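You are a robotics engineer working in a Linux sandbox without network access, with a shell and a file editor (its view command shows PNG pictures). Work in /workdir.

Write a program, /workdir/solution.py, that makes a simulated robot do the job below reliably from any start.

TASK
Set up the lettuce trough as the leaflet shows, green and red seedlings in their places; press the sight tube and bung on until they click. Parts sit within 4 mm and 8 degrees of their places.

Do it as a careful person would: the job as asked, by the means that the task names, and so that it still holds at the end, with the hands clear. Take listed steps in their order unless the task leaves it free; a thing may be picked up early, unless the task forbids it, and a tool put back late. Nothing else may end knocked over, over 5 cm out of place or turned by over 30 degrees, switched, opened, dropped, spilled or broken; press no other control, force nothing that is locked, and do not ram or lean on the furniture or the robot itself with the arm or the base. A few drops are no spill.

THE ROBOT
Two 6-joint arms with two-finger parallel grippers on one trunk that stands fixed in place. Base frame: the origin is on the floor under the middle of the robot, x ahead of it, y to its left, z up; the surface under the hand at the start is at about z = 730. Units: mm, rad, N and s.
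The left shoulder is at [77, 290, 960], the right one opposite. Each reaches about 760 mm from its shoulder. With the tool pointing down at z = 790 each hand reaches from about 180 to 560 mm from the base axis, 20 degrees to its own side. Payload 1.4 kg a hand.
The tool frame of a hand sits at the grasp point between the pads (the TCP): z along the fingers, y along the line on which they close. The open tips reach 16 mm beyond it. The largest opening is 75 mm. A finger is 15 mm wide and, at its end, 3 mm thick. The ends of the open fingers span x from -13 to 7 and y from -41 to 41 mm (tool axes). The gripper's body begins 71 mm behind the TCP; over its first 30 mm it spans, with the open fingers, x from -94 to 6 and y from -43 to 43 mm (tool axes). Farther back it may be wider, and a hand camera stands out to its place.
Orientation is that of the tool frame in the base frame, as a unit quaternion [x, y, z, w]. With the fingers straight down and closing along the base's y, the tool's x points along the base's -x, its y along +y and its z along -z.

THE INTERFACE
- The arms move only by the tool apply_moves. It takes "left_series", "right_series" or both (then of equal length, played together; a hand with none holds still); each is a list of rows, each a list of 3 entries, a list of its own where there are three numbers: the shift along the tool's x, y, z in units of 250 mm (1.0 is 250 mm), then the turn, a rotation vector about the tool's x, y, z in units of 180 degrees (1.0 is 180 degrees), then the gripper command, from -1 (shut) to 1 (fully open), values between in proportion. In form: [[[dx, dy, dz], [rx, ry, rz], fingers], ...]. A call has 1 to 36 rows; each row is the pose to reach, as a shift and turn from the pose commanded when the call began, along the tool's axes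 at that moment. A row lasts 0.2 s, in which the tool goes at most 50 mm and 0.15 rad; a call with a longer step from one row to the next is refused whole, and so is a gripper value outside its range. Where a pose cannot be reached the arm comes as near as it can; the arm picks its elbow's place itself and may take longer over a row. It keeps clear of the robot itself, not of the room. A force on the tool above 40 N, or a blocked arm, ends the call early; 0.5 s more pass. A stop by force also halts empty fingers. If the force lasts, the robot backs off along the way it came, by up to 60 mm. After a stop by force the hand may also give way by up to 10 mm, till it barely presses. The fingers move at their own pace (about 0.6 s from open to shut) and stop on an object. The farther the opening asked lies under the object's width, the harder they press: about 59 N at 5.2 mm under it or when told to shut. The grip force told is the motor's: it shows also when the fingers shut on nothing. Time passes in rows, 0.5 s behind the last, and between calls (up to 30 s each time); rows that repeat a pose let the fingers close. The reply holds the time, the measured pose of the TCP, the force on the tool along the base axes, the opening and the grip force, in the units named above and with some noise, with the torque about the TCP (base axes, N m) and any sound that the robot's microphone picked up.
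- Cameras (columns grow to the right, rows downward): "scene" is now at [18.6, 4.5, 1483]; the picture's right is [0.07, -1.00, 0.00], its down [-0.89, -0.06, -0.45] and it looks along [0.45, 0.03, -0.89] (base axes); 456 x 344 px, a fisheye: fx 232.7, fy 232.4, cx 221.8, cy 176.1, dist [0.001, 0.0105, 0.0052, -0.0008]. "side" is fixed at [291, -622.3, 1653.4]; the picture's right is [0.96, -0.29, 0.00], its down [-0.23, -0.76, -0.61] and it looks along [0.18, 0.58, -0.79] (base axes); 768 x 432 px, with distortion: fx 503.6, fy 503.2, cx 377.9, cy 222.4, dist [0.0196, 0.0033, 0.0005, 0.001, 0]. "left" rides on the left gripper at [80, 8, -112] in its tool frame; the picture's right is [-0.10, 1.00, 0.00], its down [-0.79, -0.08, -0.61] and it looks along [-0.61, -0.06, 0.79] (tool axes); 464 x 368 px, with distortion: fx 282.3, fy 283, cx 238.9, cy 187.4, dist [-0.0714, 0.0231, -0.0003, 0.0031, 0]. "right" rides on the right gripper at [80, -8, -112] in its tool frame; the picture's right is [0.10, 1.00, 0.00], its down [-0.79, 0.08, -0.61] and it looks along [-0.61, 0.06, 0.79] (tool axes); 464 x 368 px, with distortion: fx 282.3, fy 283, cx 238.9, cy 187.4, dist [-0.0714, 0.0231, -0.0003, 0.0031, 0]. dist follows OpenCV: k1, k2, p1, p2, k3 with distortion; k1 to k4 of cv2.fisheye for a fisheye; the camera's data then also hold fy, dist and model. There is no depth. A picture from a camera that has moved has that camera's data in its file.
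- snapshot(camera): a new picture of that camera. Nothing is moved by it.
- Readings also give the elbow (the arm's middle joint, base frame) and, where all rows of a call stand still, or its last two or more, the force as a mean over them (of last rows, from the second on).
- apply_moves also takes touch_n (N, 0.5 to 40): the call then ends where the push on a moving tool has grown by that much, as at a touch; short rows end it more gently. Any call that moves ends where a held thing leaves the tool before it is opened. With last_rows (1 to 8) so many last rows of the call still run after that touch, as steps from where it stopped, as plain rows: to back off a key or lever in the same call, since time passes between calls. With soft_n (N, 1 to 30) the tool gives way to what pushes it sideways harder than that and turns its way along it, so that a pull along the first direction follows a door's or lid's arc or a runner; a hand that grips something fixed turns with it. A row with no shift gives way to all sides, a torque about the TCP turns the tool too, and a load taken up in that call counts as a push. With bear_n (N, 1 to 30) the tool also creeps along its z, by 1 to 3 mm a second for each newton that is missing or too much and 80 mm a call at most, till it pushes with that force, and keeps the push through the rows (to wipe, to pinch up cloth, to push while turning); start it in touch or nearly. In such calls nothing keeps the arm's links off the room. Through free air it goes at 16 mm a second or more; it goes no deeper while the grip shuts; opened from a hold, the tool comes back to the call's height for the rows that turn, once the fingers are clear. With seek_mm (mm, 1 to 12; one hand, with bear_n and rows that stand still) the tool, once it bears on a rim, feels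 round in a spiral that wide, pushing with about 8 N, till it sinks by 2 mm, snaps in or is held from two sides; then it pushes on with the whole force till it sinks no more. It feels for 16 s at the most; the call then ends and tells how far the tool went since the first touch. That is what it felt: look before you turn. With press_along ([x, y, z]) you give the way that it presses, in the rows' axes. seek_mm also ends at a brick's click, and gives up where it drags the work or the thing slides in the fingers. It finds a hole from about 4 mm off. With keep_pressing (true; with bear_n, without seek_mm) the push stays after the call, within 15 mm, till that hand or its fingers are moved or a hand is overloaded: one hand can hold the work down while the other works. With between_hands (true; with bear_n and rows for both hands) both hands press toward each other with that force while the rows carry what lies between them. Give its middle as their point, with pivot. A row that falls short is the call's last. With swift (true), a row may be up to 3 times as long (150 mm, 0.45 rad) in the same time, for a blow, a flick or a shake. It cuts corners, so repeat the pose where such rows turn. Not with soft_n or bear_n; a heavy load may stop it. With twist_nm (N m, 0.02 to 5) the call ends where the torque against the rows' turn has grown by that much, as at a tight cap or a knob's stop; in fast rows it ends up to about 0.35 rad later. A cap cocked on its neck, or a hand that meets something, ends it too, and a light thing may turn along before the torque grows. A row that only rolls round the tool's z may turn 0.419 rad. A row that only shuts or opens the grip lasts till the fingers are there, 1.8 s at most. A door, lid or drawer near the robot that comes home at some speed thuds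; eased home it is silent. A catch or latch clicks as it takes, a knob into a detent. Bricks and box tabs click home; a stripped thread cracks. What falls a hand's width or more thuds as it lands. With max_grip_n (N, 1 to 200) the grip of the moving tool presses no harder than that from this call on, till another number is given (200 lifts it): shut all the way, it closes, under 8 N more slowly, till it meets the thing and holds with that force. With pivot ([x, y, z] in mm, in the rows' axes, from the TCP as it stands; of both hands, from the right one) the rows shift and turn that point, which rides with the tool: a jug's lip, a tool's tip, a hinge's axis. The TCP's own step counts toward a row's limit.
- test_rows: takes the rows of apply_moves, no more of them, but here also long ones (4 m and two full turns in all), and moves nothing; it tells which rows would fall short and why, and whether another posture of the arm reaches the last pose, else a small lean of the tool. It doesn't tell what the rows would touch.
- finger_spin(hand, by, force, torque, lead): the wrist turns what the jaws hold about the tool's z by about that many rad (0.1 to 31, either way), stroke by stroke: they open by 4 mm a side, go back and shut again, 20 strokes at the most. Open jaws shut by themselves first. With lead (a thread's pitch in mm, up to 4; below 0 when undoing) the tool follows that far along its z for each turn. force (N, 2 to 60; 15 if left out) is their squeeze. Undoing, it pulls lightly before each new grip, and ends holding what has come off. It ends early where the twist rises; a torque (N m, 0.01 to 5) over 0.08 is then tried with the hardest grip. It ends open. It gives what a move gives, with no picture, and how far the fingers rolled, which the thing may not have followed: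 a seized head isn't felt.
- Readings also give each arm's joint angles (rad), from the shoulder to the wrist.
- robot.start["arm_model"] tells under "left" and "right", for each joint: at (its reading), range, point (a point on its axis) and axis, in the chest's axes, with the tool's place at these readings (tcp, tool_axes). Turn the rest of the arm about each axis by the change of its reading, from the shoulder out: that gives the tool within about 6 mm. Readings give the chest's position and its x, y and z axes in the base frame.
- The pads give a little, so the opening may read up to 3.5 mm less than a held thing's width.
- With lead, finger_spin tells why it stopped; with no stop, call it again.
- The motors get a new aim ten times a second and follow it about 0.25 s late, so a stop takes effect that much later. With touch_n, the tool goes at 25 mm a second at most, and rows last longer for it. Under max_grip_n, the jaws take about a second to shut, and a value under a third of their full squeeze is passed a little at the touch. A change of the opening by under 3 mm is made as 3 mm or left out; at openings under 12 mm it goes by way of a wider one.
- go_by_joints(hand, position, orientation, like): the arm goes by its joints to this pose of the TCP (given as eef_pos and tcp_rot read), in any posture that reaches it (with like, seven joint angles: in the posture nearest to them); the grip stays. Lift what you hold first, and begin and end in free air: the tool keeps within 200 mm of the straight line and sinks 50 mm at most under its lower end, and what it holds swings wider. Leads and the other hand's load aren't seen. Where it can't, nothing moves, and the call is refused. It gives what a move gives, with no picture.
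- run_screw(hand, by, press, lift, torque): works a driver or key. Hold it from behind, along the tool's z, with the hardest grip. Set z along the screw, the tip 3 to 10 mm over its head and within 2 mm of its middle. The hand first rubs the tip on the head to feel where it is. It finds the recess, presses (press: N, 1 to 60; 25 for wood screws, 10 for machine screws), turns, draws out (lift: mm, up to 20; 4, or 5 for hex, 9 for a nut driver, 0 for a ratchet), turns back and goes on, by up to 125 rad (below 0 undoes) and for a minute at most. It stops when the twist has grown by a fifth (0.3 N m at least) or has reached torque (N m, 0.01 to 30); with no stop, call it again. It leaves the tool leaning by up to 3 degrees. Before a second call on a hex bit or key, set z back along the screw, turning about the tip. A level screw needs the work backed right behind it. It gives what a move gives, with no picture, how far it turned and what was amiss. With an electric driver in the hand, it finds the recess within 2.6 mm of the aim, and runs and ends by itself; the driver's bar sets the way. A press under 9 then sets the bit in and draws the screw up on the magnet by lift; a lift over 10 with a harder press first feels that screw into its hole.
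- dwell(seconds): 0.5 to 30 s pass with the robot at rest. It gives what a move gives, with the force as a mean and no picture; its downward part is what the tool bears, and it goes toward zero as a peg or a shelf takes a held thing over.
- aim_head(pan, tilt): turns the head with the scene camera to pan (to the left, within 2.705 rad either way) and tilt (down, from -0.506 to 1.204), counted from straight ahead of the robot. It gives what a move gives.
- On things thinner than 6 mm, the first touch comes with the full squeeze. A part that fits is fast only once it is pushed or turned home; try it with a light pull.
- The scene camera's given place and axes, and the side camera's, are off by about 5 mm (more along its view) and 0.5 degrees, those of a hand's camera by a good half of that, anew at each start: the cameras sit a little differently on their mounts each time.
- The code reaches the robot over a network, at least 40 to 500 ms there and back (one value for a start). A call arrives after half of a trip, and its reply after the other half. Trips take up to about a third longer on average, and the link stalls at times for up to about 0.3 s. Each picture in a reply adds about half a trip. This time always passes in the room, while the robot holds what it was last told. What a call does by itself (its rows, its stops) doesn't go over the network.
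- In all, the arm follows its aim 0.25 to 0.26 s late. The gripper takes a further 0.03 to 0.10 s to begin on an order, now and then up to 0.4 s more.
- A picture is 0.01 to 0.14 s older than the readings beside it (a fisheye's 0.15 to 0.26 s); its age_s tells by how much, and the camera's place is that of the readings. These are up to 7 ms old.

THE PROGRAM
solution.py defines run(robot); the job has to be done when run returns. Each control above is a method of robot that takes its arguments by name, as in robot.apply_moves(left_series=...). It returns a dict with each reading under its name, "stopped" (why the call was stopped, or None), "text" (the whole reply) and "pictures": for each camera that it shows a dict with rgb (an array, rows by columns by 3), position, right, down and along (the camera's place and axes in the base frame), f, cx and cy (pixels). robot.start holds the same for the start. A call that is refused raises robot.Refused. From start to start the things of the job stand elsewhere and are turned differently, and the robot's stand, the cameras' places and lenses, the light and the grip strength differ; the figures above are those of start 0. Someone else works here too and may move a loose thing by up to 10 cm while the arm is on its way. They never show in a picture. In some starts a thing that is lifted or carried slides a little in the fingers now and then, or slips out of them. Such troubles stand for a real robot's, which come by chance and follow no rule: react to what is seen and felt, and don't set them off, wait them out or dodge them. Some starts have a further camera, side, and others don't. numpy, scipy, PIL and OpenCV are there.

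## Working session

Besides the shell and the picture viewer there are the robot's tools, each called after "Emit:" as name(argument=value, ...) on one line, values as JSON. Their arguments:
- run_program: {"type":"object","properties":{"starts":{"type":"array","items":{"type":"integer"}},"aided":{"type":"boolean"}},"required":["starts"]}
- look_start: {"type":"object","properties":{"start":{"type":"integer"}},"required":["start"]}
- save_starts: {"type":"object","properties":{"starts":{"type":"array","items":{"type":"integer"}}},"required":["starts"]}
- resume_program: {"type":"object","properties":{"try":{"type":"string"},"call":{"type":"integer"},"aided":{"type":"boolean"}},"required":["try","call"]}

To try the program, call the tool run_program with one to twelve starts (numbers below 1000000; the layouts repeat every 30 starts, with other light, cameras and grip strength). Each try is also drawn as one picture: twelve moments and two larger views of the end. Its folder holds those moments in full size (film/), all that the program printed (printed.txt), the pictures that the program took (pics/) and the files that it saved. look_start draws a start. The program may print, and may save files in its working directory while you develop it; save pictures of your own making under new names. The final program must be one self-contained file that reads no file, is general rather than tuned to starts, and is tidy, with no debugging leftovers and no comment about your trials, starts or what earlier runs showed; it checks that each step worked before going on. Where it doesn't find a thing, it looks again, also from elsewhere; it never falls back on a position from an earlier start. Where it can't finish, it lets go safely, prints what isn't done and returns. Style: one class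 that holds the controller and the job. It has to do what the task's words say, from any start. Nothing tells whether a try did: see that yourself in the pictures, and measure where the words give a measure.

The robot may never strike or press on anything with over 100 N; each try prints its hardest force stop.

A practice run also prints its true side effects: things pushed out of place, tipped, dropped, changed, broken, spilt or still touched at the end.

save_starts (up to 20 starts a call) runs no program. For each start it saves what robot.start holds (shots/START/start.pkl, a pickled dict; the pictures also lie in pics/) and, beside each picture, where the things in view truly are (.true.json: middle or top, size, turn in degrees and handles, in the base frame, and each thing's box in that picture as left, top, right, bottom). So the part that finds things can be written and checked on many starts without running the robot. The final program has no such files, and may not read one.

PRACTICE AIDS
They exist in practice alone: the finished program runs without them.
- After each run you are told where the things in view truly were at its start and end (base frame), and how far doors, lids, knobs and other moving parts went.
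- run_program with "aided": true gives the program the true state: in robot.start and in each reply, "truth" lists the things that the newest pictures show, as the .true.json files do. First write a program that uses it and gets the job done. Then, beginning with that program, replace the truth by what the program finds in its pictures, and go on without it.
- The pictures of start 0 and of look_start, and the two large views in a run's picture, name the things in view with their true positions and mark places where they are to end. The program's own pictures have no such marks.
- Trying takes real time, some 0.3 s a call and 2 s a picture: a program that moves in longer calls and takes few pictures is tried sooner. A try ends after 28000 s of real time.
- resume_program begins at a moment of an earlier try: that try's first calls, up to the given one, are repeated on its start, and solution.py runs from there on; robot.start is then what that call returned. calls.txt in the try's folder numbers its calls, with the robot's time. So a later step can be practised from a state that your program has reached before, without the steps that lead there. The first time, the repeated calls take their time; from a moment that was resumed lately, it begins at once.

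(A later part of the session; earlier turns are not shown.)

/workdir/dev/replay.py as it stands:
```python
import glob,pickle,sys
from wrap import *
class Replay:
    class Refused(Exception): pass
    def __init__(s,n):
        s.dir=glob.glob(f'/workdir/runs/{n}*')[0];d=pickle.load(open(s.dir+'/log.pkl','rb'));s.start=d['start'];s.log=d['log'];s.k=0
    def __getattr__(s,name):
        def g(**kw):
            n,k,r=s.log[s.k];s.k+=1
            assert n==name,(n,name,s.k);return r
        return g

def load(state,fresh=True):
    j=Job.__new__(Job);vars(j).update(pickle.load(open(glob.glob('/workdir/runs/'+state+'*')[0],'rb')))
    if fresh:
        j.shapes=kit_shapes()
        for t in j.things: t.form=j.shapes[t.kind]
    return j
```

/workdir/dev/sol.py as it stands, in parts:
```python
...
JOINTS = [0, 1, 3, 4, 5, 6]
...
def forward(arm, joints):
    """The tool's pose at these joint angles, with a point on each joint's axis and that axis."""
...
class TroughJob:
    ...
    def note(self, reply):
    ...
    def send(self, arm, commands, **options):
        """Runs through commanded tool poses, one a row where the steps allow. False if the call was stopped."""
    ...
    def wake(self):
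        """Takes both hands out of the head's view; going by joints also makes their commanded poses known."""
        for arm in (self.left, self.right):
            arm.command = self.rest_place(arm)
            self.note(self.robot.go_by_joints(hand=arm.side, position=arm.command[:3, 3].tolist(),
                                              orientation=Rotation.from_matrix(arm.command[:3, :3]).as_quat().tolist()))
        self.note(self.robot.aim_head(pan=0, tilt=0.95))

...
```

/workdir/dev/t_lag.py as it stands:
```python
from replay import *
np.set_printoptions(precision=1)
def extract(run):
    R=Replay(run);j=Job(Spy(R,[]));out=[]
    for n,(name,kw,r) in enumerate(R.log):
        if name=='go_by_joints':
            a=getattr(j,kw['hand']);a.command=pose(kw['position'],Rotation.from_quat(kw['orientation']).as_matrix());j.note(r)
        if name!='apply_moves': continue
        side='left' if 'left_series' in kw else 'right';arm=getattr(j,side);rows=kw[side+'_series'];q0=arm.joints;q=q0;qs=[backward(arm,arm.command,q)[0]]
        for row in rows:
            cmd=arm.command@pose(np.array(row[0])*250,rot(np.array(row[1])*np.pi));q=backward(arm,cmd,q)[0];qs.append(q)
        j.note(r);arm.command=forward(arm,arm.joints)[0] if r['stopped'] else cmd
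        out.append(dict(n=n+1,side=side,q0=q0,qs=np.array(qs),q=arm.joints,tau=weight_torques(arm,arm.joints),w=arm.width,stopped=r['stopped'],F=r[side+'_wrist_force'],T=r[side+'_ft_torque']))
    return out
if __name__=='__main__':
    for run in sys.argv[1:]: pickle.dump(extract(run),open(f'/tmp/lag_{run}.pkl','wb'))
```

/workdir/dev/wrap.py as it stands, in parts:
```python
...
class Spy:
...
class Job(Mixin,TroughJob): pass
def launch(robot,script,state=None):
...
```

```bash
cd /workdir; cat runs/022_start1/printed.txt | head -40; python3 - <<'EOF'
import sys; sys.path.insert(0,'/workdir/dev')
from replay import *
R=Replay('022_start1')
print(R.start['arm_model']['left'])
print([ (n,r['time']) for n,k,r in R.log][:20])
EOF
```

```text
arrive lag [0, 19, 0, -22, 13, 11] pose [0, 19, 1, -23, 12, 9] F [-2.3, 2.1, 0.2] [0.01, 0.05, -0.04] 
j2 n1 +1 lag [-3, 9, -8, -7, 8, 2] pose [-3, 10, -10, -5, 8, 3] F [1.5, -1.3, 0.7] [0.05, 0.01, -0.04] 
j2 n1 -1 lag [-2, 16, -42, 2, 8, 2] pose [-2, 13, -38, -1, 7, 3] F [-2.6, 0.9, -0.6] [-0.01, -0.02, -0.04] 
j2 n1 +1 lag [-2, 7, -20, 2, 8, 2] pose [-1, 8, -20, 1, 7, 2] F [2.3, -1.7, 0.5] [0.0, 0.01, 0.0] 
j2 n1 -1 lag [0, 17, -11, 9, 8, 2] pose [0, 18, -11, 10, 8, 3] F [-4.7, 2.1, -0.3] [0.0, -0.05, -0.04] 
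j2 n3 +1 lag [-2, 9, 29, 0, 8, 2] pose [-2, 9, 27, 0, 6, 1] F [1.1, -0.6, 1.5] [-0.02, 0.0, -0.01] 
j2 n3 -1 lag [0, 14, -14, 2, 8, 2] pose [0, 15, -15, 1, 6, 2] F [-3.9, 2.1, -1.4] [0.03, -0.03, 0.02] 
j2 n3 +1 lag [0, 5, 11, -7, 8, 2] pose [1, 5, 12, -8, 9, 2] F [1.8, -1.2, -0.2] [0.01, 0.04, -0.01] 
j2 n3 -1 lag [-2, 12, -9, 0, 8, 2] pose [-1, 11, -6, -2, 7, 1] F [-1.8, 1.2, -1.2] [-0.04, 0.03, -0.04] 
j2 n10 +1 lag [-2, 5, -6, -3, 8, 2] pose [-1, 5, -6, -3, 9, 2] F [0.9, 0.0, 0.5] [0.02, 0.02, 0.0] 
j2 n10 -1 lag [-2, 12, -14, 2, 6, 2] pose [-1, 11, -13, 0, 6, 0] F [-1.8, 1.1, -0.7] [0.0, 0.03, -0.01] 
j2 n10 +1 lag [-2, 5, 8, 4, 8, 2] pose [-1, 5, 7, 3, 6, 3] F [-0.8, 0.1, 0.5] [-0.01, -0.02, 0.0] 
j2 n10 -1 lag [-2, 12, 1, -3, 6, 2] pose [-1, 13, -1, -2, 5, 1] F [-0.6, 0.5, -0.6] [0.03, 0.02, -0.05] 
j1 n1 +1 lag [0, 29, -16, 4, 8, 2] pose [0, 31, -18, 5, 7, 2] F [-3.7, 2.5, -1.3] [0.02, -0.05, -0.02] 
j1 n1 -1 lag [0, -23, -13, 0, 6, 2] pose [0, -23, -14, 1, 5, 2] F [1.0, -0.5, -1.7] [0.03, 0.01, 0.02] 
j1 n1 +1 lag [-2, 17, 13, -1, 6, 2] pose [-1, 17, 16, -5, 7, 2] F [-1.8, 2.4, -0.2] [0.01, -0.02, 0.0] 
j1 n1 -1 lag [-2, -16, -7, -1, 6, 2] pose [-1, -14, -9, -3, 7, 2] F [-2.4, 1.0, -0.8] [0.0, -0.01, -0.03] 
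j1 n3 +1 lag [0, 29, -7, 0, 6, 2] pose [-1, 30, -9, 1, 5, 2] F [-3.1, 2.7, -0.6] [0.0, 0.04, -0.06] 
j1 n3 -1 lag [-2, -38, 6, -7, 6, 2] pose [-1, -37, 4, -6, 7, 3] F [2.3, -0.8, -0.9] [-0.01, 0.0, 0.0] 
j1 n3 +1 lag [-3, 15, 12, -5, 6, 2] pose [-3, 16, 11, -5, 6, 2] F [-1.1, -0.6, 1.1] [0.01, -0.01, -0.07] 
j1 n3 -1 lag [-2, -31, 1, -3, 4, 2] pose [-2, -31, 1, -4, 4, 1] F [4.9, -3.1, 0.6] [0.03, 0.07, 0.01] 
j1 n10 +1 lag [0, 33, -13, 7, 6, 2] pose [0, 33, -13, 8, 5, 2] F [-2.5, 1.8, 0.2] [-0.03, -0.04, -0.03] 
j1 n10 -1 lag [-2, -42, 13, -10, 4, 2] pose [-1, -41, 10, -8, 6, 1] F [0.1, 0.7, -1.3] [0.0, 0.01, 0.0] 
j1 n10 +1 lag [0, 31, -7, -1, 6, 0] pose [1, 31, -8, -3, 6, 1] F [-0.9, 0.5, 1.2] [0.02, 0.03, -0.02] 
j1 n10 -1 lag [0, -31, 0, -7, 4, 2] pose [1, -33, 4, -10, 5, 1] F [1.7, -1.0, -0.4] [0.0, 0.02, -0.02] 
weak n1 +1 lag [0, -33, 17, -17, 4, 2] pose [0, -32, 16, -17, 3, 1] F [4.9, -2.5, -0.2] [-0.01, 0.02, -0.03] 
weak n1 -1 lag [0, 24, -23, 19, 4, 2] pose [-1, 28, -29, 23, 4, 1] F [-3.8, 2.1, -1.3] [-0.01, -0.03, -0.02] 
weak n1 +1 lag [-2, -26, -2, -8, 4, 0] pose [-1, -24, -7, -5, 5, 2] F [3.3, -2.1, 0.6] [0.0, 0.02, -0.02] 
weak n1 -1 lag [-2, 23, -20, 16, 4, 0] pose [0, 26, -27, 20, 7, 2] F [-5.4, 3.1, -1.5] [-0.01, -0.03, 0.01] 
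weak n3 +1 lag [-2, -34, 17, -15, 4, 0] pose [0, -33, 14, -13, 6, 2] F [4.9, -2.5, -0.3] [0.02, 0.04, -0.02] 
weak n3 -1 lag [-2, 23, -25, 16, 4, 0] pose [-1, 26, -30, 18, 5, 1] F [-4.6, 2.2, -0.8] [0.0, -0.03, -0.02] 
weak n3 +1 lag [0, -34, 16, -15, 4, 2] pose [1, -32, 11, -11, 6, 2] F [4.8, -1.7, 0.7] [-0.01, 0.06, 0.0] 
weak n3 -1 lag [0, 23, -27, 18, 4, 0] pose [0, 26, -32, 22, 6, 2] F [-3.8, 2.2, -1.1] [-0.01, -0.04, -0.01] 
weak n10 +1 lag [-2, -33, 26, -20, 4, 0] pose [-1, -32, 26, -20, 5, 1] F [3.3, -2.0, 0.8] [0.04, 0.06, -0.05] 
weak n10 -1 lag [-2, 24, -21, 14, 4, 0] pose [0, 25, -22, 15, 4, 1] F [-4.0, 3.2, -0.9] [-0.03, -0.02, 0.01] 
weak n10 +1 lag [0, -33, 10, -11, 4, 0] pose [0, -32, 9, -12, 5, 1] F [5.3, -2.4, 1.1] [0.01, 0.04, 0.0] 
weak n10 -1 lag [-2, 26, -25, 16, 4, 0] pose [-1, 26, -27, 18, 4, 2] F [-5.3, 2.7, -0.3] [-0.04, -0.01, -0.02] 
all n1 +1 lag [0, 21, 0, -6, 12, 8] pose [0, 23, -4, -5, 11, 8] F [1.8, 0.4, 0.1] [0.01, 0.04, -0.04] 
all n1 -1 lag [-3, -31, -16, 14, -10, -9] pose [-3, -30, -19, 16, -11, -10] F [-1.0, 0.3, -0.9] [0.05, -0.02, -0.01] 
all n1 +1 lag [0, 17, 19, -19, 15, 8] pose [1, 16, 22, -19, 14, 9] F [-0.7, 1.0, 0.7] [0.02, 0.04, 0.0] 
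{'at': [0.59167, 0.35919, 0.0, 1.4474, 1.33221, 1.57446, 0.58451], 'range': [[-2.58309, 3.01942], [-1.53589, 2.05949], [0.0, 0.0], [0.03491, 3.05433], [-1.53589, 1.53589], [0.03491, 3.10669], [-2.05949, 2.05949]], 'point': [[60.0, 300.0, -40.9], [76.6, 288.8, 0.0], [76.6, 288.8, 0.0], [153.6, 237.1, 247.2], [363.0, 96.4, 248.3], [395.9, 74.2, 174.4], [363.3, 96.3, 139.0]], 'axis': [[0.0, 0.0, -1.0], [0.5578, 0.83, 0.0], [0.0, 0.0, 0.0], [0.5578, 0.83, 0.0], [0.5578, 0.83, 0.0], [0.83, -0.5578, 0.0029], [-0.0044, -0.0014, 1.0]], 'slides': [False, False, False, False, False, False, False], 'tcp': [319.9, 96.8, 7.8], 'tool_axes': [[-1.0, 0.0071, -0.0044], [0.0071, 1.0, 0.0014], [0.0044, 0.0014, -1.0]]}
[('go_by_joints', 1.6), ('go_by_joints', 2.6), ('aim_head', 4.1), ('apply_moves', 11.4), ('apply_moves', 12.9), ('apply_moves', 14.5), ('apply_moves', 16.1), ('apply_moves', 17.6), ('apply_moves', 19.5), ('apply_moves', 21.4), ('apply_moves', 23.4), ('apply_moves', 25.3), ('apply_moves', 28.6), ('apply_moves', 32.0), ('apply_moves', 35.4), ('apply_moves', 38.7), ('apply_moves', 40.4), ('apply_moves', 42.1), ('apply_moves', 43.9), ('apply_moves', 45.6)]
```

```bash
cd /workdir; cat > solution.py <<'EOF'
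import sys
sys.path.insert(0,'/workdir/dev')
from wrap import *
def script(j):
    j.wake();arm=j.left
    def q(): return np.array(j.reading['left_joint angles'])[JOINTS]
    def go(qs):
        j.send(arm,[forward(arm,x)[0] for x in qs]);return ((qs[-1]-q())*1000).round().astype(int)
    base=np.array([.487,1.0,.6,.66,1.87,.365])
    go(list(np.linspace(arm.joints,base,30))+[base]*3)
    cur=base
    for step,count,rows,hold in ((.006,24,1,0),(.006,24,1,4),(.03,10,1,0),(.03,10,1,4),(.03,10,5,0),(.1,4,10,0)):
        for s in (1,-1):
            out=[]
            for k in range(count):
                nxt=cur+s*step*np.array([0,0,1,0,0,0]);out.append(go(list(np.linspace(cur,nxt,rows+1)[1:])+[nxt]*hold));cur=nxt
            out=np.array(out);print(step,rows,hold,s)
            for k in (1,2,3): print('   j',k,out[:,k].tolist())
def run(robot): launch(robot,script)
EOF
```

```text
(no output)
```

Emit:
run_program(starts=[1], aided=true)

```text
start 1: the program ran to its end; ended at 251 s after 168 calls; force stops 0; side effects: none; picture: runs/023_start1/film.png
truly, at the start (base frame, mm): lettuce trough middle [478.0, 32.0, 773.0], turned -90.0 degrees; level float middle [634.0, -204.0, 783.0], turned -90.0 degrees; trough lid middle [652.0, 31.0, 755.0], turned -90.0 degrees; net cup middle [456.0, 267.0, 761.0], turned -90.0 degrees; green lettuce seedling middle [453.0, -278.0, 777.0], turned -90.0 degrees; net cup middle [456.0, 342.0, 761.0], turned -90.0 degrees; red lettuce seedling middle [454.0, -203.0, 777.0], turned -40.0 degrees; net cup middle [456.0, 417.0, 761.0], turned -90.0 degrees; green lettuce seedling middle [533.0, -279.0, 777.0], turned 10.0 degrees; net cup middle [536.0, 266.0, 761.0], turned -90.0 degrees; red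 lettuce seedling middle [453.0, -353.0, 777.0], turned 60.0 degrees; net cup middle [536.0, 341.0, 761.0], turned -90.0 degrees; green lettuce seedling middle [533.0, -354.0, 777.0], turned 110.0 degrees; net cup middle [536.0, 416.0, 761.0], turned -90.0 degrees; red lettuce seedling middle [534.0, -204.0, 777.0], turned 160.0 degrees; sight tube middle [633.0, -279.0, 762.0], turned -90.0 degrees
truly, at the end (base frame, mm): lettuce trough middle [478.0, 32.0, 773.0], turned -90.0 degrees; level float middle [634.0, -204.0, 783.0], turned -90.0 degrees; trough lid middle [652.0, 31.0, 755.0], turned -90.0 degrees; net cup middle [456.0, 267.0, 761.0], turned -90.0 degrees; green lettuce seedling middle [453.0, -278.0, 777.0], turned -90.0 degrees; net cup middle [456.0, 342.0, 761.0], turned -90.0 degrees; red lettuce seedling middle [454.0, -203.0, 777.0], turned -40.0 degrees; net cup middle [456.0, 417.0, 761.0], turned -90.0 degrees; green lettuce seedling middle [533.0, -279.0, 777.0], turned 10.0 degrees; net cup middle [536.0, 266.0, 761.0], turned -90.0 degrees; red lettuce seedling middle [453.0, -353.0, 777.0], turned 60.0 degrees; net cup middle [536.0, 341.0, 761.0], turned -90.0 degrees; green lettuce seedling middle [533.0, -354.0, 777.0], turned 110.0 degrees; net cup middle [536.0, 416.0, 761.0], turned -90.0 degrees; red lettuce seedling middle [534.0, -204.0, 777.0], turned 160.0 degrees; sight tube middle [633.0, -279.0, 762.0], turned -90.0 degrees
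0.006 1 0 1
   j 1 [12, 3, 9, 2, 7, 3, 7, 0, -5, -5, -2, -7, -5, -9, -5, -7, -9, -7, -5, -9, -7, -9, -12, -12]
   j 2 [6, -9, -9, 6, -14, 6, 19, 14, -6, -1, -1, -12, -10, -9, -8, -2, 9, 5, -12, 17, 7, 13, 22, 11]
   j 3 [-7, -7, 6, -3, 7, 2, -3, -14, -3, 2, 4, 4, 6, 2, 6, 4, 2, 4, 6, -1, 0, -3, -5, -5]
0.006 1 0 -1
   j 1 [-11, -11, -12, -9, -9, -4, -5, -4, -5, 0, -2, -2, -2, 2, 2, 2, 2, 5, 2, 5, 3, 0, 5, 5]
   j 2 [1, -5, -2, 1, -7, 10, 9, 1, 8, -4, 6, 5, 6, 7, 0, 6, 14, -1, 9, 10, 7, 20, -1, 19]
   j 3 [-5, -5, -7, -3, -1, -1, -7, -7, -8, -3, -5, -7, -8, -5, -5, -8, -10, -7, -8, -8, -10, -10, 0, -3]
0.006 1 4 1
   j 1 [2, 0, 2, -4, 2, -4, -4, -4, -5, -4, -9, -9, -9, -7, -11, -11, -12, -14, -12, -12, -16, -14, -19, -18]
   j 2 [-17, -9, -2, -1, 12, 20, 26, 23, 8, 9, 6, 11, 22, 16, 27, 29, 21, 13, 11, 11, 23, 15, 0, 4]
   j 3 [2, 2, 2, -3, -1, -8, -8, -8, -8, -7, -7, -7, -8, -5, -8, -10, -12, -14, -8, -7, -10, -10, -5, -5]
0.006 1 4 -1
   j 1 [-14, -18, -14, -12, -11, -11, -9, -12, -7, -7, -5, -5, -7, -4, -2, -5, -4, 3, 2, -2, -2, 0, 2, 3]
   j 2 [10, 9, -4, -4, -2, 5, 7, 3, 6, 12, 4, 0, -4, 33, 22, 11, 12, 16, 14, 8, -7, -15, 13, 3]
   j 3 [-7, -10, -7, -7, -5, -3, -8, -7, -3, -7, -7, -7, -8, -14, -12, -12, -12, -7, -8, -12, -5, -3, -7, -5]
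0.03 1 0 1
   j 1 [-2, -7, -11, -14, -21, -23, -25, -26, -30, -23]
   j 2 [3, 23, 2, 25, -4, 16, 23, 25, 18, -4]
   j 3 [-8, -12, -10, -14, -8, 0, -1, -3, -7, -5]
0.03 1 0 -1
   j 1 [-19, -18, -12, -9, -5, -2, 3, 7, 3, -4]
   j 2 [-29, -29, -5, -5, 1, 10, 15, 6, 19, 17]
   j 3 [-1, 0, 4, 4, -3, -7, -3, -5, -3, -15]
0.03 1 4 1
   j 1 [-14, -21, -23, -28, -30, -31, -37, -35, -37, -37]
   j 2 [35, 0, 20, 13, 29, 26, 28, 20, 17, 26]
   j 3 [-24, -8, -3, -10, -10, -12, -17, -17, -14, -14]
0.03 1 4 -1
   j 1 [-35, -30, -26, -26, -21, -16, -12, -2, -4, -5]
   j 2 [-6, 13, 9, -19, -7, -4, 20, 40, 23, 26]
   j 3 [-14, -10, -7, -7, -3, -1, -15, -19, -21, -24]
0.03 5 0 1
   j 1 [-12, -23, -21, -21, -26, -30, -26, -28, -30, -30]
   j 2 [23, -5, 6, -8, 10, 16, 0, 20, 17, 22]
   j 3 [-15, -8, 0, -3, -7, -7, -3, -7, -10, -8]
0.03 5 0 -1
   j 1 [-28, -25, -21, -18, -16, -14, -9, -5, 3, 5]
   j 2 [-10, -10, -12, 5, -4, -4, -22, -5, 5, 15]
   j 3 [-7, -5, -5, -7, -7, -7, -3, -5, -7, -12]
0.1 10 0 1
   j 1 [-7, -25, -26, -26]
   j 2 [12, 11, 24, 3]
   j 3 [-10, -10, -8, -5]
0.1 10 0 -1
   j 1 [-18, -7, 5, 16]
   j 2 [-8, 6, 9, -11]
   j 3 [-1, -5, -8, -5]
real 157 sim 251 calls 168
```

```bash
cd /workdir; cat runs/023_start1/printed.txt
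```

```text
0.006 1 0 1
   j 1 [12, 3, 9, 2, 7, 3, 7, 0, -5, -5, -2, -7, -5, -9, -5, -7, -9, -7, -5, -9, -7, -9, -12, -12]
   j 2 [6, -9, -9, 6, -14, 6, 19, 14, -6, -1, -1, -12, -10, -9, -8, -2, 9, 5, -12, 17, 7, 13, 22, 11]
   j 3 [-7, -7, 6, -3, 7, 2, -3, -14, -3, 2, 4, 4, 6, 2, 6, 4, 2, 4, 6, -1, 0, -3, -5, -5]
0.006 1 0 -1
   j 1 [-11, -11, -12, -9, -9, -4, -5, -4, -5, 0, -2, -2, -2, 2, 2, 2, 2, 5, 2, 5, 3, 0, 5, 5]
   j 2 [1, -5, -2, 1, -7, 10, 9, 1, 8, -4, 6, 5, 6, 7, 0, 6, 14, -1, 9, 10, 7, 20, -1, 19]
   j 3 [-5, -5, -7, -3, -1, -1, -7, -7, -8, -3, -5, -7, -8, -5, -5, -8, -10, -7, -8, -8, -10, -10, 0, -3]
0.006 1 4 1
   j 1 [2, 0, 2, -4, 2, -4, -4, -4, -5, -4, -9, -9, -9, -7, -11, -11, -12, -14, -12, -12, -16, -14, -19, -18]
   j 2 [-17, -9, -2, -1, 12, 20, 26, 23, 8, 9, 6, 11, 22, 16, 27, 29, 21, 13, 11, 11, 23, 15, 0, 4]
   j 3 [2, 2, 2, -3, -1, -8, -8, -8, -8, -7, -7, -7, -8, -5, -8, -10, -12, -14, -8, -7, -10, -10, -5, -5]
0.006 1 4 -1
   j 1 [-14, -18, -14, -12, -11, -11, -9, -12, -7, -7, -5, -5, -7, -4, -2, -5, -4, 3, 2, -2, -2, 0, 2, 3]
   j 2 [10, 9, -4, -4, -2, 5, 7, 3, 6, 12, 4, 0, -4, 33, 22, 11, 12, 16, 14, 8, -7, -15, 13, 3]
   j 3 [-7, -10, -7, -7, -5, -3, -8, -7, -3, -7, -7, -7, -8, -14, -12, -12, -12, -7, -8, -12, -5, -3, -7, -5]
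0.03 1 0 1
   j 1 [-2, -7, -11, -14, -21, -23, -25, -26, -30, -23]
   j 2 [3, 23, 2, 25, -4, 16, 23, 25, 18, -4]
   j 3 [-8, -12, -10, -14, -8, 0, -1, -3, -7, -5]
0.03 1 0 -1
   j 1 [-19, -18, -12, -9, -5, -2, 3, 7, 3, -4]
   j 2 [-29, -29, -5, -5, 1, 10, 15, 6, 19, 17]
   j 3 [-1, 0, 4, 4, -3, -7, -3, -5, -3, -15]
0.03 1 4 1
   j 1 [-14, -21, -23, -28, -30, -31, -37, -35, -37, -37]
   j 2 [35, 0, 20, 13, 29, 26, 28, 20, 17, 26]
   j 3 [-24, -8, -3, -10, -10, -12, -17, -17, -14, -14]
0.03 1 4 -1
   j 1 [-35, -30, -26, -26, -21, -16, -12, -2, -4, -5]
   j 2 [-6, 13, 9, -19, -7, -4, 20, 40, 23, 26]
   j 3 [-14, -10, -7, -7, -3, -1, -15, -19, -21, -24]
0.03 5 0 1
   j 1 [-12, -23, -21, -21, -26, -30, -26, -28, -30, -30]
   j 2 [23, -5, 6, -8, 10, 16, 0, 20, 17, 22]
   j 3 [-15, -8, 0, -3, -7, -7, -3, -7, -10, -8]
0.03 5 0 -1
   j 1 [-28, -25, -21, -18, -16, -14, -9, -5, 3, 5]
   j 2 [-10, -10, -12, 5, -4, -4, -22, -5, 5, 15]
   j 3 [-7, -5, -5, -7, -7, -7, -3, -5, -7, -12]
0.1 10 0 1
   j 1 [-7, -25, -26, -26]
   j 2 [12, 11, 24, 3]
   j 3 [-10, -10, -8, -5]
0.1 10 0 -1
   j 1 [-18, -7, 5, 16]
   j 2 [-8, 6, 9, -11]
   j 3 [-1, -5, -8, -5]
real 157 sim 251 calls 168
```

```bash
cd /workdir; cat > solution.py <<'EOF'
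import sys
sys.path.insert(0,'/workdir/dev')
from wrap import *
def script(j):
    j.wake();arm=j.left
    def q(): return np.array(j.reading['left_joint angles'])[JOINTS]
    def go(qs):
        j.send(arm,[forward(arm,x)[0] for x in qs]);return ((qs[-1]-q())*1000).round().astype(int)
    def gj(x):
        arm.command=forward(arm,x)[0];t=j.reading['time']
        j.note(j.robot.go_by_joints(hand='left',position=arm.command[:3,3].tolist(),orientation=Rotation.from_matrix(arm.command[:3,:3]).as_quat().tolist(),like=np.insert(x,2,0).tolist()))
        return np.r_[((x-q())*1000).round().astype(int),int(10*(j.reading['time']-t))]
    def show(tag,out,ks=(1,2,3)):
        out=np.array(out);print(tag)
        for k in ks: print('   j',k,out[:,k].tolist())
    cur=np.array([.487,1.0,.6,.66,1.87,.365]);E=np.eye(6)
    go(list(np.linspace(arm.joints,cur,30))+[cur]*3)
    show('hold',[go([cur]*2) for k in range(12)])
    show('dwell',[(j.note(j.robot.dwell(seconds=1)),((cur-q())*1000).round().astype(int))[1] for k in range(6)])
    for s in (1,-1):
        out=[]
        for k in range(12): cur=cur+s*.01*E[2];out.append(gj(cur))
        show('by joints %d'%s,out,(1,2,3,6))
    for k,name in ((0,'j0'),(5,'j5')):
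      for s in (1,-1):
        out=[]
        for _ in range(12): cur=cur+s*.006*E[k];out.append(go([cur]))
        show(name+' %d'%s,out,(k,1,2,3))
    cur=np.array([.487,.7,1.3,.4,1.87,.365]);go(list(np.linspace(arm.joints,cur,10))+[cur]*3)
    for s in (1,-1):
        out=[]
        for _ in range(20): cur=cur+s*.006*E[2];out.append(go([cur]))
        show('mid j2 %d'%s,out)
def run(robot): launch(robot,script)
EOF
```

```text
(no output)
```

Emit:
run_program(starts=[1], aided=true)

```text
start 1: the program ran to its end; ended at 144 s after 135 calls; force stops 0; side effects: none; picture: runs/024_start1/film.png
truly, at the start (base frame, mm): lettuce trough middle [478.0, 32.0, 773.0], turned -90.0 degrees; level float middle [634.0, -204.0, 783.0], turned -90.0 degrees; trough lid middle [652.0, 31.0, 755.0], turned -90.0 degrees; net cup middle [456.0, 267.0, 761.0], turned -90.0 degrees; green lettuce seedling middle [453.0, -278.0, 777.0], turned -90.0 degrees; net cup middle [456.0, 342.0, 761.0], turned -90.0 degrees; red lettuce seedling middle [454.0, -203.0, 777.0], turned -40.0 degrees; net cup middle [456.0, 417.0, 761.0], turned -90.0 degrees; green lettuce seedling middle [533.0, -279.0, 777.0], turned 10.0 degrees; net cup middle [536.0, 266.0, 761.0], turned -90.0 degrees; red lettuce seedling middle [453.0, -353.0, 777.0], turned 60.0 degrees; net cup middle [536.0, 341.0, 761.0], turned -90.0 degrees; green lettuce seedling middle [533.0, -354.0, 777.0], turned 110.0 degrees; net cup middle [536.0, 416.0, 761.0], turned -90.0 degrees; red lettuce seedling middle [534.0, -204.0, 777.0], turned 160.0 degrees; sight tube middle [633.0, -279.0, 762.0], turned -90.0 degrees
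truly, at the end (base frame, mm): lettuce trough middle [478.0, 32.0, 773.0], turned -90.0 degrees; level float middle [634.0, -204.0, 783.0], turned -90.0 degrees; trough lid middle [652.0, 31.0, 755.0], turned -90.0 degrees; net cup middle [456.0, 267.0, 761.0], turned -90.0 degrees; green lettuce seedling middle [453.0, -278.0, 777.0], turned -90.0 degrees; net cup middle [456.0, 342.0, 761.0], turned -90.0 degrees; red lettuce seedling middle [454.0, -203.0, 777.0], turned -40.0 degrees; net cup middle [456.0, 417.0, 761.0], turned -90.0 degrees; green lettuce seedling middle [533.0, -279.0, 777.0], turned 10.0 degrees; net cup middle [536.0, 266.0, 761.0], turned -90.0 degrees; red lettuce seedling middle [453.0, -353.0, 777.0], turned 60.0 degrees; net cup middle [536.0, 341.0, 761.0], turned -90.0 degrees; green lettuce seedling middle [533.0, -354.0, 777.0], turned 110.0 degrees; net cup middle [536.0, 416.0, 761.0], turned -90.0 degrees; red lettuce seedling middle [534.0, -204.0, 777.0], turned 160.0 degrees; sight tube middle [633.0, -279.0, 762.0], turned -90.0 degrees
hold
   j 1 [5, 5, 5, 5, 3, 3, 3, 3, 3, 3, 3, 3]
   j 2 [7, 7, 7, 7, 7, 7, 7, 7, 7, 7, 7, 7]
   j 3 [-14, -14, -14, -14, -14, -14, -14, -14, -14, -12, -12, -12]
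dwell
   j 1 [3, 3, 3, 3, 3, 3]
   j 2 [7, 7, 7, 7, 7, 5]
   j 3 [-12, -12, -12, -12, -12, -12]
by joints 1
   j 1 [2, 0, 0, -4, -2, -7, -9, -11, -11, -12, -16, -14]
   j 2 [-3, 4, -7, -1, -18, 0, 3, 12, 2, 14, 3, -1]
   j 3 [-5, -3, 4, 2, 6, -1, 0, -1, 0, -1, -5, 0]
   j 6 [10, 10, 8, 8, 8, 9, 8, 10, 8, 10, 8, 10]
by joints -1
   j 1 [-14, -14, -11, -12, -11, -4, -4, -5, 0, 0, 2, 3]
   j 2 [-9, -14, -15, -9, -12, 6, -3, -4, -9, -15, -25, 1]
   j 3 [-1, -1, 2, -1, -1, 0, 0, -3, 2, 2, 4, 0]
   j 6 [8, 9, 10, 8, 8, 10, 8, 8, 10, 9, 8, 8]
j0 1
   j 0 [3, 9, 4, 8, 2, 5, 5, 3, 7, 4, 3, 6]
   j 1 [3, -4, 9, 9, -2, 5, 7, 3, 3, 2, 7, 5]
   j 2 [1, -32, 7, 10, 22, -16, 24, 29, 24, 7, 0, 10]
   j 3 [0, 4, 6, 0, -10, 2, -5, -10, -10, -7, -3, -3]
j0 -1
   j 0 [1, -1, -7, -4, -7, -4, -3, -2, -5, -4, -6, -2]
   j 1 [2, 0, 2, 3, -4, 2, 3, 0, 3, 3, 3, 3]
   j 2 [19, 8, 0, -6, -6, -20, -13, -6, 14, 10, 12, 12]
   j 3 [-8, -8, -5, -3, -3, 7, 7, 4, -1, 0, 0, -1]
j5 1
   j 5 [11, 10, 15, 14, 11, 14, 11, 15, 12, 11, 14, 11]
   j 1 [0, 2, 2, 2, 5, 5, 5, 5, 5, 0, 0, 2]
   j 2 [0, 22, 19, 17, 10, 8, 10, 10, 10, 19, 8, 3]
   j 3 [-3, -10, -10, -10, -7, -7, -7, -7, -7, -12, -12, -8]
j5 -1
   j 5 [3, -3, -9, -15, -10, -13, -8, -12, -8, -10, -8, -9]
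   j 1 [-2, -2, 0, 0, 3, 2, 3, 3, 0, 2, 0, 0]
   j 2 [1, -2, -4, -4, -9, -9, -9, -7, 0, -2, 0, -2]
   j 3 [-8, -5, -3, -3, 0, -1, 0, 0, -3, -1, -3, -3]
mid j2 1
   j 1 [-30, -30, -30, -28, -28, -28, -28, -28, -28, -28, -26, -26, -26, -24, -24, -24, -24, -24, -24, -24]
   j 2 [6, 12, 9, 10, 7, 13, 14, 13, 14, 0, -1, 5, 8, 9, 4, 10, 13, 15, 9, 15]
   j 3 [-1, -1, -1, -1, -1, -1, -1, -3, -1, -3, 0, 0, 0, 0, 0, 0, -1, -1, -1, -1]
mid j2 -1
   j 1 [-24, -24, -24, -24, -23, -23, -23, -23, -23, -23, -21, -21, -21, -21, -21, -19, -19, -19, -19, -19]
   j 2 [7, 1, -5, -11, -13, -9, -15, -12, -15, -15, -16, -20, -25, -22, -23, -29, -19, -11, -17, -19]
   j 3 [-1, -1, -1, -1, -1, -1, 0, -1, 0, 0, 0, 0, 0, 0, 0, 0, 0, 0, 0, 0]
real 83 sim 144 calls 135
```

```bash
cd /workdir; cat runs/024_start1/printed.txt
```

```text
hold
   j 1 [5, 5, 5, 5, 3, 3, 3, 3, 3, 3, 3, 3]
   j 2 [7, 7, 7, 7, 7, 7, 7, 7, 7, 7, 7, 7]
   j 3 [-14, -14, -14, -14, -14, -14, -14, -14, -14, -12, -12, -12]
dwell
   j 1 [3, 3, 3, 3, 3, 3]
   j 2 [7, 7, 7, 7, 7, 5]
   j 3 [-12, -12, -12, -12, -12, -12]
by joints 1
   j 1 [2, 0, 0, -4, -2, -7, -9, -11, -11, -12, -16, -14]
   j 2 [-3, 4, -7, -1, -18, 0, 3, 12, 2, 14, 3, -1]
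   j 3 [-5, -3, 4, 2, 6, -1, 0, -1, 0, -1, -5, 0]
   j 6 [10, 10, 8, 8, 8, 9, 8, 10, 8, 10, 8, 10]
by joints -1
   j 1 [-14, -14, -11, -12, -11, -4, -4, -5, 0, 0, 2, 3]
   j 2 [-9, -14, -15, -9, -12, 6, -3, -4, -9, -15, -25, 1]
   j 3 [-1, -1, 2, -1, -1, 0, 0, -3, 2, 2, 4, 0]
   j 6 [8, 9, 10, 8, 8, 10, 8, 8, 10, 9, 8, 8]
j0 1
   j 0 [3, 9, 4, 8, 2, 5, 5, 3, 7, 4, 3, 6]
   j 1 [3, -4, 9, 9, -2, 5, 7, 3, 3, 2, 7, 5]
   j 2 [1, -32, 7, 10, 22, -16, 24, 29, 24, 7, 0, 10]
   j 3 [0, 4, 6, 0, -10, 2, -5, -10, -10, -7, -3, -3]
j0 -1
   j 0 [1, -1, -7, -4, -7, -4, -3, -2, -5, -4, -6, -2]
   j 1 [2, 0, 2, 3, -4, 2, 3, 0, 3, 3, 3, 3]
   j 2 [19, 8, 0, -6, -6, -20, -13, -6, 14, 10, 12, 12]
   j 3 [-8, -8, -5, -3, -3, 7, 7, 4, -1, 0, 0, -1]
j5 1
   j 5 [11, 10, 15, 14, 11, 14, 11, 15, 12, 11, 14, 11]
   j 1 [0, 2, 2, 2, 5, 5, 5, 5, 5, 0, 0, 2]
   j 2 [0, 22, 19, 17, 10, 8, 10, 10, 10, 19, 8, 3]
   j 3 [-3, -10, -10, -10, -7, -7, -7, -7, -7, -12, -12, -8]
j5 -1
   j 5 [3, -3, -9, -15, -10, -13, -8, -12, -8, -10, -8, -9]
   j 1 [-2, -2, 0, 0, 3, 2, 3, 3, 0, 2, 0, 0]
   j 2 [1, -2, -4, -4, -9, -9, -9, -7, 0, -2, 0, -2]
   j 3 [-8, -5, -3, -3, 0, -1, 0, 0, -3, -1, -3, -3]
mid j2 1
   j 1 [-30, -30, -30, -28, -28, -28, -28, -28, -28, -28, -26, -26, -26, -24, -24, -24, -24, -24, -24, -24]
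   j 2 [6, 12, 9, 10, 7, 13, 14, 13, 14, 0, -1, 5, 8, 9, 4, 10, 13, 15, 9, 15]
   j 3 [-1, -1, -1, -1, -1, -1, -1, -3, -1, -3, 0, 0, 0, 0, 0, 0, -1, -1, -1, -1]
mid j2 -1
   j 1 [-24, -24, -24, -24, -23, -23, -23, -23, -23, -23, -21, -21, -21, -21, -21, -19, -19, -19, -19, -19]
   j 2 [7, 1, -5, -11, -13, -9, -15, -12, -15, -15, -16, -20, -25, -22, -23, -29, -19, -11, -17, -19]
   j 3 [-1, -1, -1, -1, -1, -1, 0, -1, 0, 0, 0, 0, 0, 0, 0, 0, 0, 0, 0, 0]
real 83 sim 144 calls 135
```

```bash
cd /workdir/dev; python3 t_lag.py 022_start1 023_start1 024_start1; cat > t_lag6.py <<'EOF'
from replay import *
np.set_printoptions(precision=2,linewidth=220)
X=[];Y=[]
for run in ('022_start1','023_start1','024_start1'):
    D=pickle.load(open(f'/tmp/lag_{run}.pkl','rb'));R=Replay(run);j=Job(Spy(R,[]))
    for d in D:
        arm=j.left;r=R.log[d['n']-1][2];qr=np.array(r['left_joint angles'])[JOINTS];qs=d['qs']
        tool,pts,axes=forward(arm,d['q'])
        tau=np.cross(axes,tool[:3,3]-pts)@d['F']+axes@d['T']*1000
        if run=='023_start1' and d['n']>100: print(d['n'],'q2 %.2f'%qr[2],((qs[-1]-qr)*1000).round().astype(int)[1:4],d['F'],d['T'],(tau/1000)[1:4])
        X.append(np.r_[(qs[-1]-qr)*STIFFNESS/1000,qr[2]]);Y.append(np.r_[tau/1000,d['F'],d['T']])
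X=np.array(X);Y=np.array(Y);m=X[:,6]<1
A=np.c_[X[m,:6],np.ones(m.sum())]
for k in range(12):
    c=np.linalg.lstsq(A,Y[m,k],rcond=None)[0];print(k,c,'res %.3f of %.3f'%((Y[m,k]-A@c).std(),Y[m,k].std()))
EOF
python3 t_lag6.py
```

```text
101 q2 0.63 [-2  3 -8] [1.9, -1.6, 0.1] [0.02, 0.02, -0.02] [-0.04 -0.36 -0.45]
102 q2 0.64 [ -7  23 -12] [2.7, -2.1, 0.5] [0.03, 0.02, 0.0] [-0.3  -0.67 -0.69]
103 q2 0.69 [-11   2 -10] [-2.2, 0.9, -1.0] [0.0, 0.0, -0.04] [0.68 0.79 0.61]
104 q2 0.69 [-14  25 -14] [3.5, 0.0, 0.4] [-0.02, 0.02, -0.02] [-0.35 -0.69 -0.67]
105 q2 0.75 [-21  -4  -8] [4.2, -2.2, 0.5] [0.05, 0.02, 0.0] [-0.55 -1.09 -1.01]
106 q2 0.76 [-23  16   0] [4.4, -2.1, 1.0] [0.01, 0.02, 0.0] [-0.89 -1.34 -1.12]
107 q2 0.79 [-25  23  -1] [3.9, -1.4, 0.0] [-0.03, 0.01, -0.01] [-0.31 -0.88 -0.87]
108 q2 0.81 [-26  25  -3] [2.2, -0.8, 0.8] [0.01, -0.01, 0.0] [-0.67 -0.81 -0.59]
109 q2 0.85 [-30  18  -7] [4.2, -2.0, -1.4] [0.02, -0.03, -0.02] [ 0.32 -0.63 -0.9 ]
110 q2 0.90 [-23  -4  -5] [3.4, -1.5, -0.5] [0.01, 0.01, 0.0] [-0.13 -0.75 -0.77]
111 q2 0.90 [-19 -29  -1] [-2.0, 0.6, -1.8] [0.01, 0.03, -0.03] [1.28 1.16 0.65]
112 q2 0.87 [-18 -29   0] [-1.6, -0.6, -1.2] [0.03, 0.04, -0.02] [0.85 0.74 0.42]
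113 q2 0.81 [-12  -5   4] [-1.6, 1.2, 0.1] [-0.05, 0.04, -0.04] [0.11 0.41 0.42]
114 q2 0.79 [-9 -5  4] [-3.2, 2.4, -0.3] [-0.03, -0.02, -0.02] [0.4  0.89 0.83]
115 q2 0.75 [-5  1 -3] [-3.5, 2.2, -1.1] [-0.01, 0.01, -0.05] [0.87 1.21 0.99]
116 q2 0.71 [-2 10 -7] [-3.2, 1.8, -0.6] [0.0, -0.01, -0.04] [0.48 0.87 0.81]
117 q2 0.68 [ 3 15 -3] [-4.0, 2.4, -1.9] [-0.02, -0.03, -0.02] [1.2  1.45 1.14]
118 q2 0.65 [ 7  6 -5] [-3.8, 2.4, -0.5] [0.01, 0.01, 0.0] [0.35 0.88 0.94]
119 q2 0.61 [ 3 19 -3] [-4.3, 2.0, -1.0] [0.01, 0.0, -0.01] [0.58 1.05 1.03]
120 q2 0.58 [ -4  17 -15] [-2.5, 1.5, -0.9] [0.04, 0.0, -0.02] [0.54 0.75 0.69]
121 q2 0.59 [-14  35 -24] [1.8, -1.1, 0.7] [0.01, 0.03, -0.03] [-0.4  -0.54 -0.47]
122 q2 0.66 [-21   0  -8] [1.6, -0.4, 0.0] [0.03, 0.03, 0.0] [-0.   -0.22 -0.27]
123 q2 0.67 [-23  20  -3] [1.1, -0.3, 0.4] [-0.04, -0.01, -0.04] [-0.31 -0.37 -0.3 ]
124 q2 0.71 [-28  13 -10] [3.4, -2.2, 0.5] [0.02, 0.01, -0.05] [-0.48 -0.92 -0.87]
125 q2 0.72 [-30  29 -10] [3.0, -1.7, 0.7] [0.0, 0.01, 0.01] [-0.6  -0.91 -0.79]
126 q2 0.75 [-31  26 -12] [0.1, 0.1, -0.4] [-0.03, -0.02, 0.04] [0.2  0.11 0.01]
127 q2 0.78 [-37  28 -17] [4.4, -2.5, -0.2] [0.0, 0.05, 0.0] [-0.25 -0.98 -1.02]
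128 q2 0.82 [-35  20 -17] [3.9, -3.5, 0.4] [0.01, 0.05, -0.01] [-0.67 -1.26 -1.1 ]
129 q2 0.85 [-37  17 -14] [3.5, -1.7, -1.3] [0.01, 0.02, 0.0] [ 0.35 -0.47 -0.72]
130 q2 0.87 [-37  26 -14] [4.5, -2.7, 0.2] [0.04, 0.0, -0.02] [-0.7  -1.35 -1.17]
131 q2 0.88 [-35  -6 -14] [1.5, -1.4, -0.7] [0.03, 0.01, -0.03] [ 0.2  -0.23 -0.36]
132 q2 0.83 [-30  13 -10] [0.6, 0.4, -0.4] [-0.02, 0.04, -0.02] [ 0.23  0.09 -0.01]
133 q2 0.80 [-26   9  -7] [0.1, 0.7, -0.9] [0.02, -0.04, -0.05] [0.52 0.35 0.13]
134 q2 0.80 [-26 -19  -7] [0.7, 0.1, -0.9] [0.0, 0.02, -0.08] [ 0.5   0.22 -0.  ]
135 q2 0.76 [-21  -7  -3] [1.0, 0.0, 0.1] [0.0, 0.02, -0.05] [-0.1  -0.2  -0.18]
136 q2 0.72 [-16  -4  -1] [-1.4, 1.3, -1.5] [-0.04, -0.05, 0.02] [0.93 0.85 0.51]
137 q2 0.67 [-12  20 -15] [3.3, -2.0, 1.4] [-0.02, 0.04, -0.01] [-0.93 -1.16 -0.93]
138 q2 0.62 [ -2  40 -19] [-2.4, 2.2, -1.5] [-0.02, -0.03, -0.02] [0.89 1.01 0.78]
139 q2 0.61 [ -4  23 -21] [2.1, -0.9, 0.5] [0.02, 0.01, 0.01] [-0.28 -0.49 -0.48]
140 q2 0.57 [ -5  26 -24] [0.5, -0.1, 0.7] [0.05, 0.06, -0.02] [-0.35 -0.27 -0.12]
141 q2 0.61 [-12  23 -15] [1.1, -1.9, 0.6] [-0.01, -0.01, -0.02] [-0.39 -0.51 -0.45]
142 q2 0.67 [-23  -5  -8] [3.9, -2.0, 0.4] [0.0, 0.02, -0.02] [-0.35 -0.87 -0.9 ]
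143 q2 0.68 [-21   6   0] [0.8, 0.4, 0.4] [-0.04, 0.01, -0.03] [-0.27 -0.25 -0.17]
144 q2 0.73 [-21  -8  -3] [0.4, -0.6, -0.8] [-0.03, 0.0, 0.01] [ 0.44  0.17 -0.04]
145 q2 0.74 [-26  10  -7] [5.4, -1.9, 0.3] [0.01, 0.03, -0.02] [-0.48 -1.19 -1.18]
146 q2 0.76 [-30  16  -7] [5.4, -2.6, 0.0] [0.0, 0.04, -0.04] [-0.38 -1.19 -1.23]
147 q2 0.81 [-26   0  -3] [1.2, -0.8, 0.0] [0.01, 0.02, 0.0] [-0.1  -0.29 -0.29]
148 q2 0.82 [-28  20  -7] [4.1, -2.1, -0.2] [0.0, 0.02, 0.01] [-0.28 -0.95 -0.96]
149 q2 0.85 [-30  17 -10] [4.1, -2.5, 0.1] [-0.03, 0.02, -0.02] [-0.54 -1.17 -1.06]
150 q2 0.88 [-30  22  -8] [4.2, -2.4, 1.0] [-0.03, 0.01, -0.02] [-1.11 -1.54 -1.18]
151 q2 0.88 [-28 -10  -7] [-1.3, -0.1, -0.5] [-0.02, 0.05, -0.04] [0.44 0.48 0.33]
152 q2 0.85 [-25 -10  -5] [-0.3, 0.3, -1.5] [-0.02, 0.01, -0.03] [0.91 0.62 0.24]
153 q2 0.82 [-21 -12  -5] [-0.2, 1.3, -1.3] [0.0, 0.0, -0.01] [0.83 0.64 0.31]
154 q2 0.78 [-18   5  -7] [1.6, -1.8, -0.5] [-0.01, 0.02, 0.01] [ 0.16 -0.27 -0.4 ]
155 q2 0.75 [-16  -4  -7] [1.6, -1.7, -0.1] [-0.01, 0.02, 0.0] [-0.06 -0.39 -0.43]
156 q2 0.72 [-14  -4  -7] [4.1, -2.4, 1.0] [0.04, 0.0, 0.01] [-0.8  -1.24 -1.08]
157 q2 0.71 [ -9 -22  -3] [1.0, 0.5, 0.2] [-0.02, -0.01, 0.02] [-0.16 -0.21 -0.18]
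158 q2 0.67 [-5 -5 -5] [3.7, -1.4, 1.5] [0.0, 0.03, -0.02] [-0.97 -1.19 -0.95]
159 q2 0.62 [ 3  5 -7] [-1.3, -0.5, -0.4] [-0.01, -0.02, -0.03] [0.22 0.26 0.21]
160 q2 0.58 [  5  15 -12] [-1.8, -0.1, 0.1] [0.01, 0.0, -0.01] [-0.09  0.15  0.27]
161 q2 0.69 [ -7  12 -10] [-3.5, 1.6, -1.3] [-0.03, -0.02, -0.04] [0.87 1.12 0.91]
162 q2 0.79 [-25  11 -10] [4.2, -2.2, 0.7] [0.01, 0.03, 0.0] [-0.74 -1.24 -1.06]
163 q2 0.88 [-26  24  -8] [3.2, -1.9, 0.1] [-0.03, -0.02, -0.01] [-0.49 -0.98 -0.87]
164 q2 1.00 [-26   3  -5] [3.5, -1.8, -0.3] [-0.03, 0.04, -0.01] [-0.4  -1.   -0.87]
165 q2 0.91 [-18  -8  -1] [-1.2, 1.4, -1.0] [-0.01, -0.04, 0.0] [0.72 0.73 0.43]
166 q2 0.79 [-7  6 -5] [-1.9, 1.3, -0.6] [-0.02, -0.03, -0.04] [0.48 0.67 0.52]
167 q2 0.69 [ 5  9 -8] [-3.7, 1.5, -1.5] [-0.01, -0.02, 0.01] [0.98 1.22 0.97]
168 q2 0.61 [ 16 -11  -5] [-4.2, 2.7, -1.6] [-0.02, 0.01, -0.03] [0.91 1.29 1.16]
0 [-0.17 -0.07 -0.06 -0.83 -0.84  1.23 -0.06] res 0.318 of 0.337
1 [ 0.33  0.06 -0.19  0.74 -3.38  0.79  0.41] res 0.518 of 0.584
2 [ 0.37  0.27 -0.17  1.32 -4.34  0.96  0.55] res 0.639 of 0.771
3 [ 0.27  0.29 -0.1   1.16 -3.24  0.63  0.44] res 0.532 of 0.665
4 [ 0.05  0.04  0.02  0.31 -0.03 -0.28  0.03] res 0.094 of 0.107
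5 [-0.04 -0.03  0.01 -0.05  0.24 -0.15 -0.04] res 0.054 of 0.067
6 [-0.82 -1.25  0.31 -4.87 13.01 -2.85 -1.66] res 2.038 of 2.608
7 [ 0.72  0.71 -0.04  3.62 -4.51 -0.6   0.91] res 1.223 of 1.526
8 [-0.5   0.03  0.26 -1.45  4.31 -0.69 -0.6 ] res 0.813 of 0.898
9 [ 0.01  0.   -0.   -0.1  -0.15  0.14 -0.  ] res 0.022 of 0.024
10 [-0.02 -0.   -0.01 -0.2   0.23 -0.05 -0.02] res 0.026 of 0.030
11 [-0.   -0.    0.    0.06 -0.1  -0.1  -0.01] res 0.021 of 0.023
```

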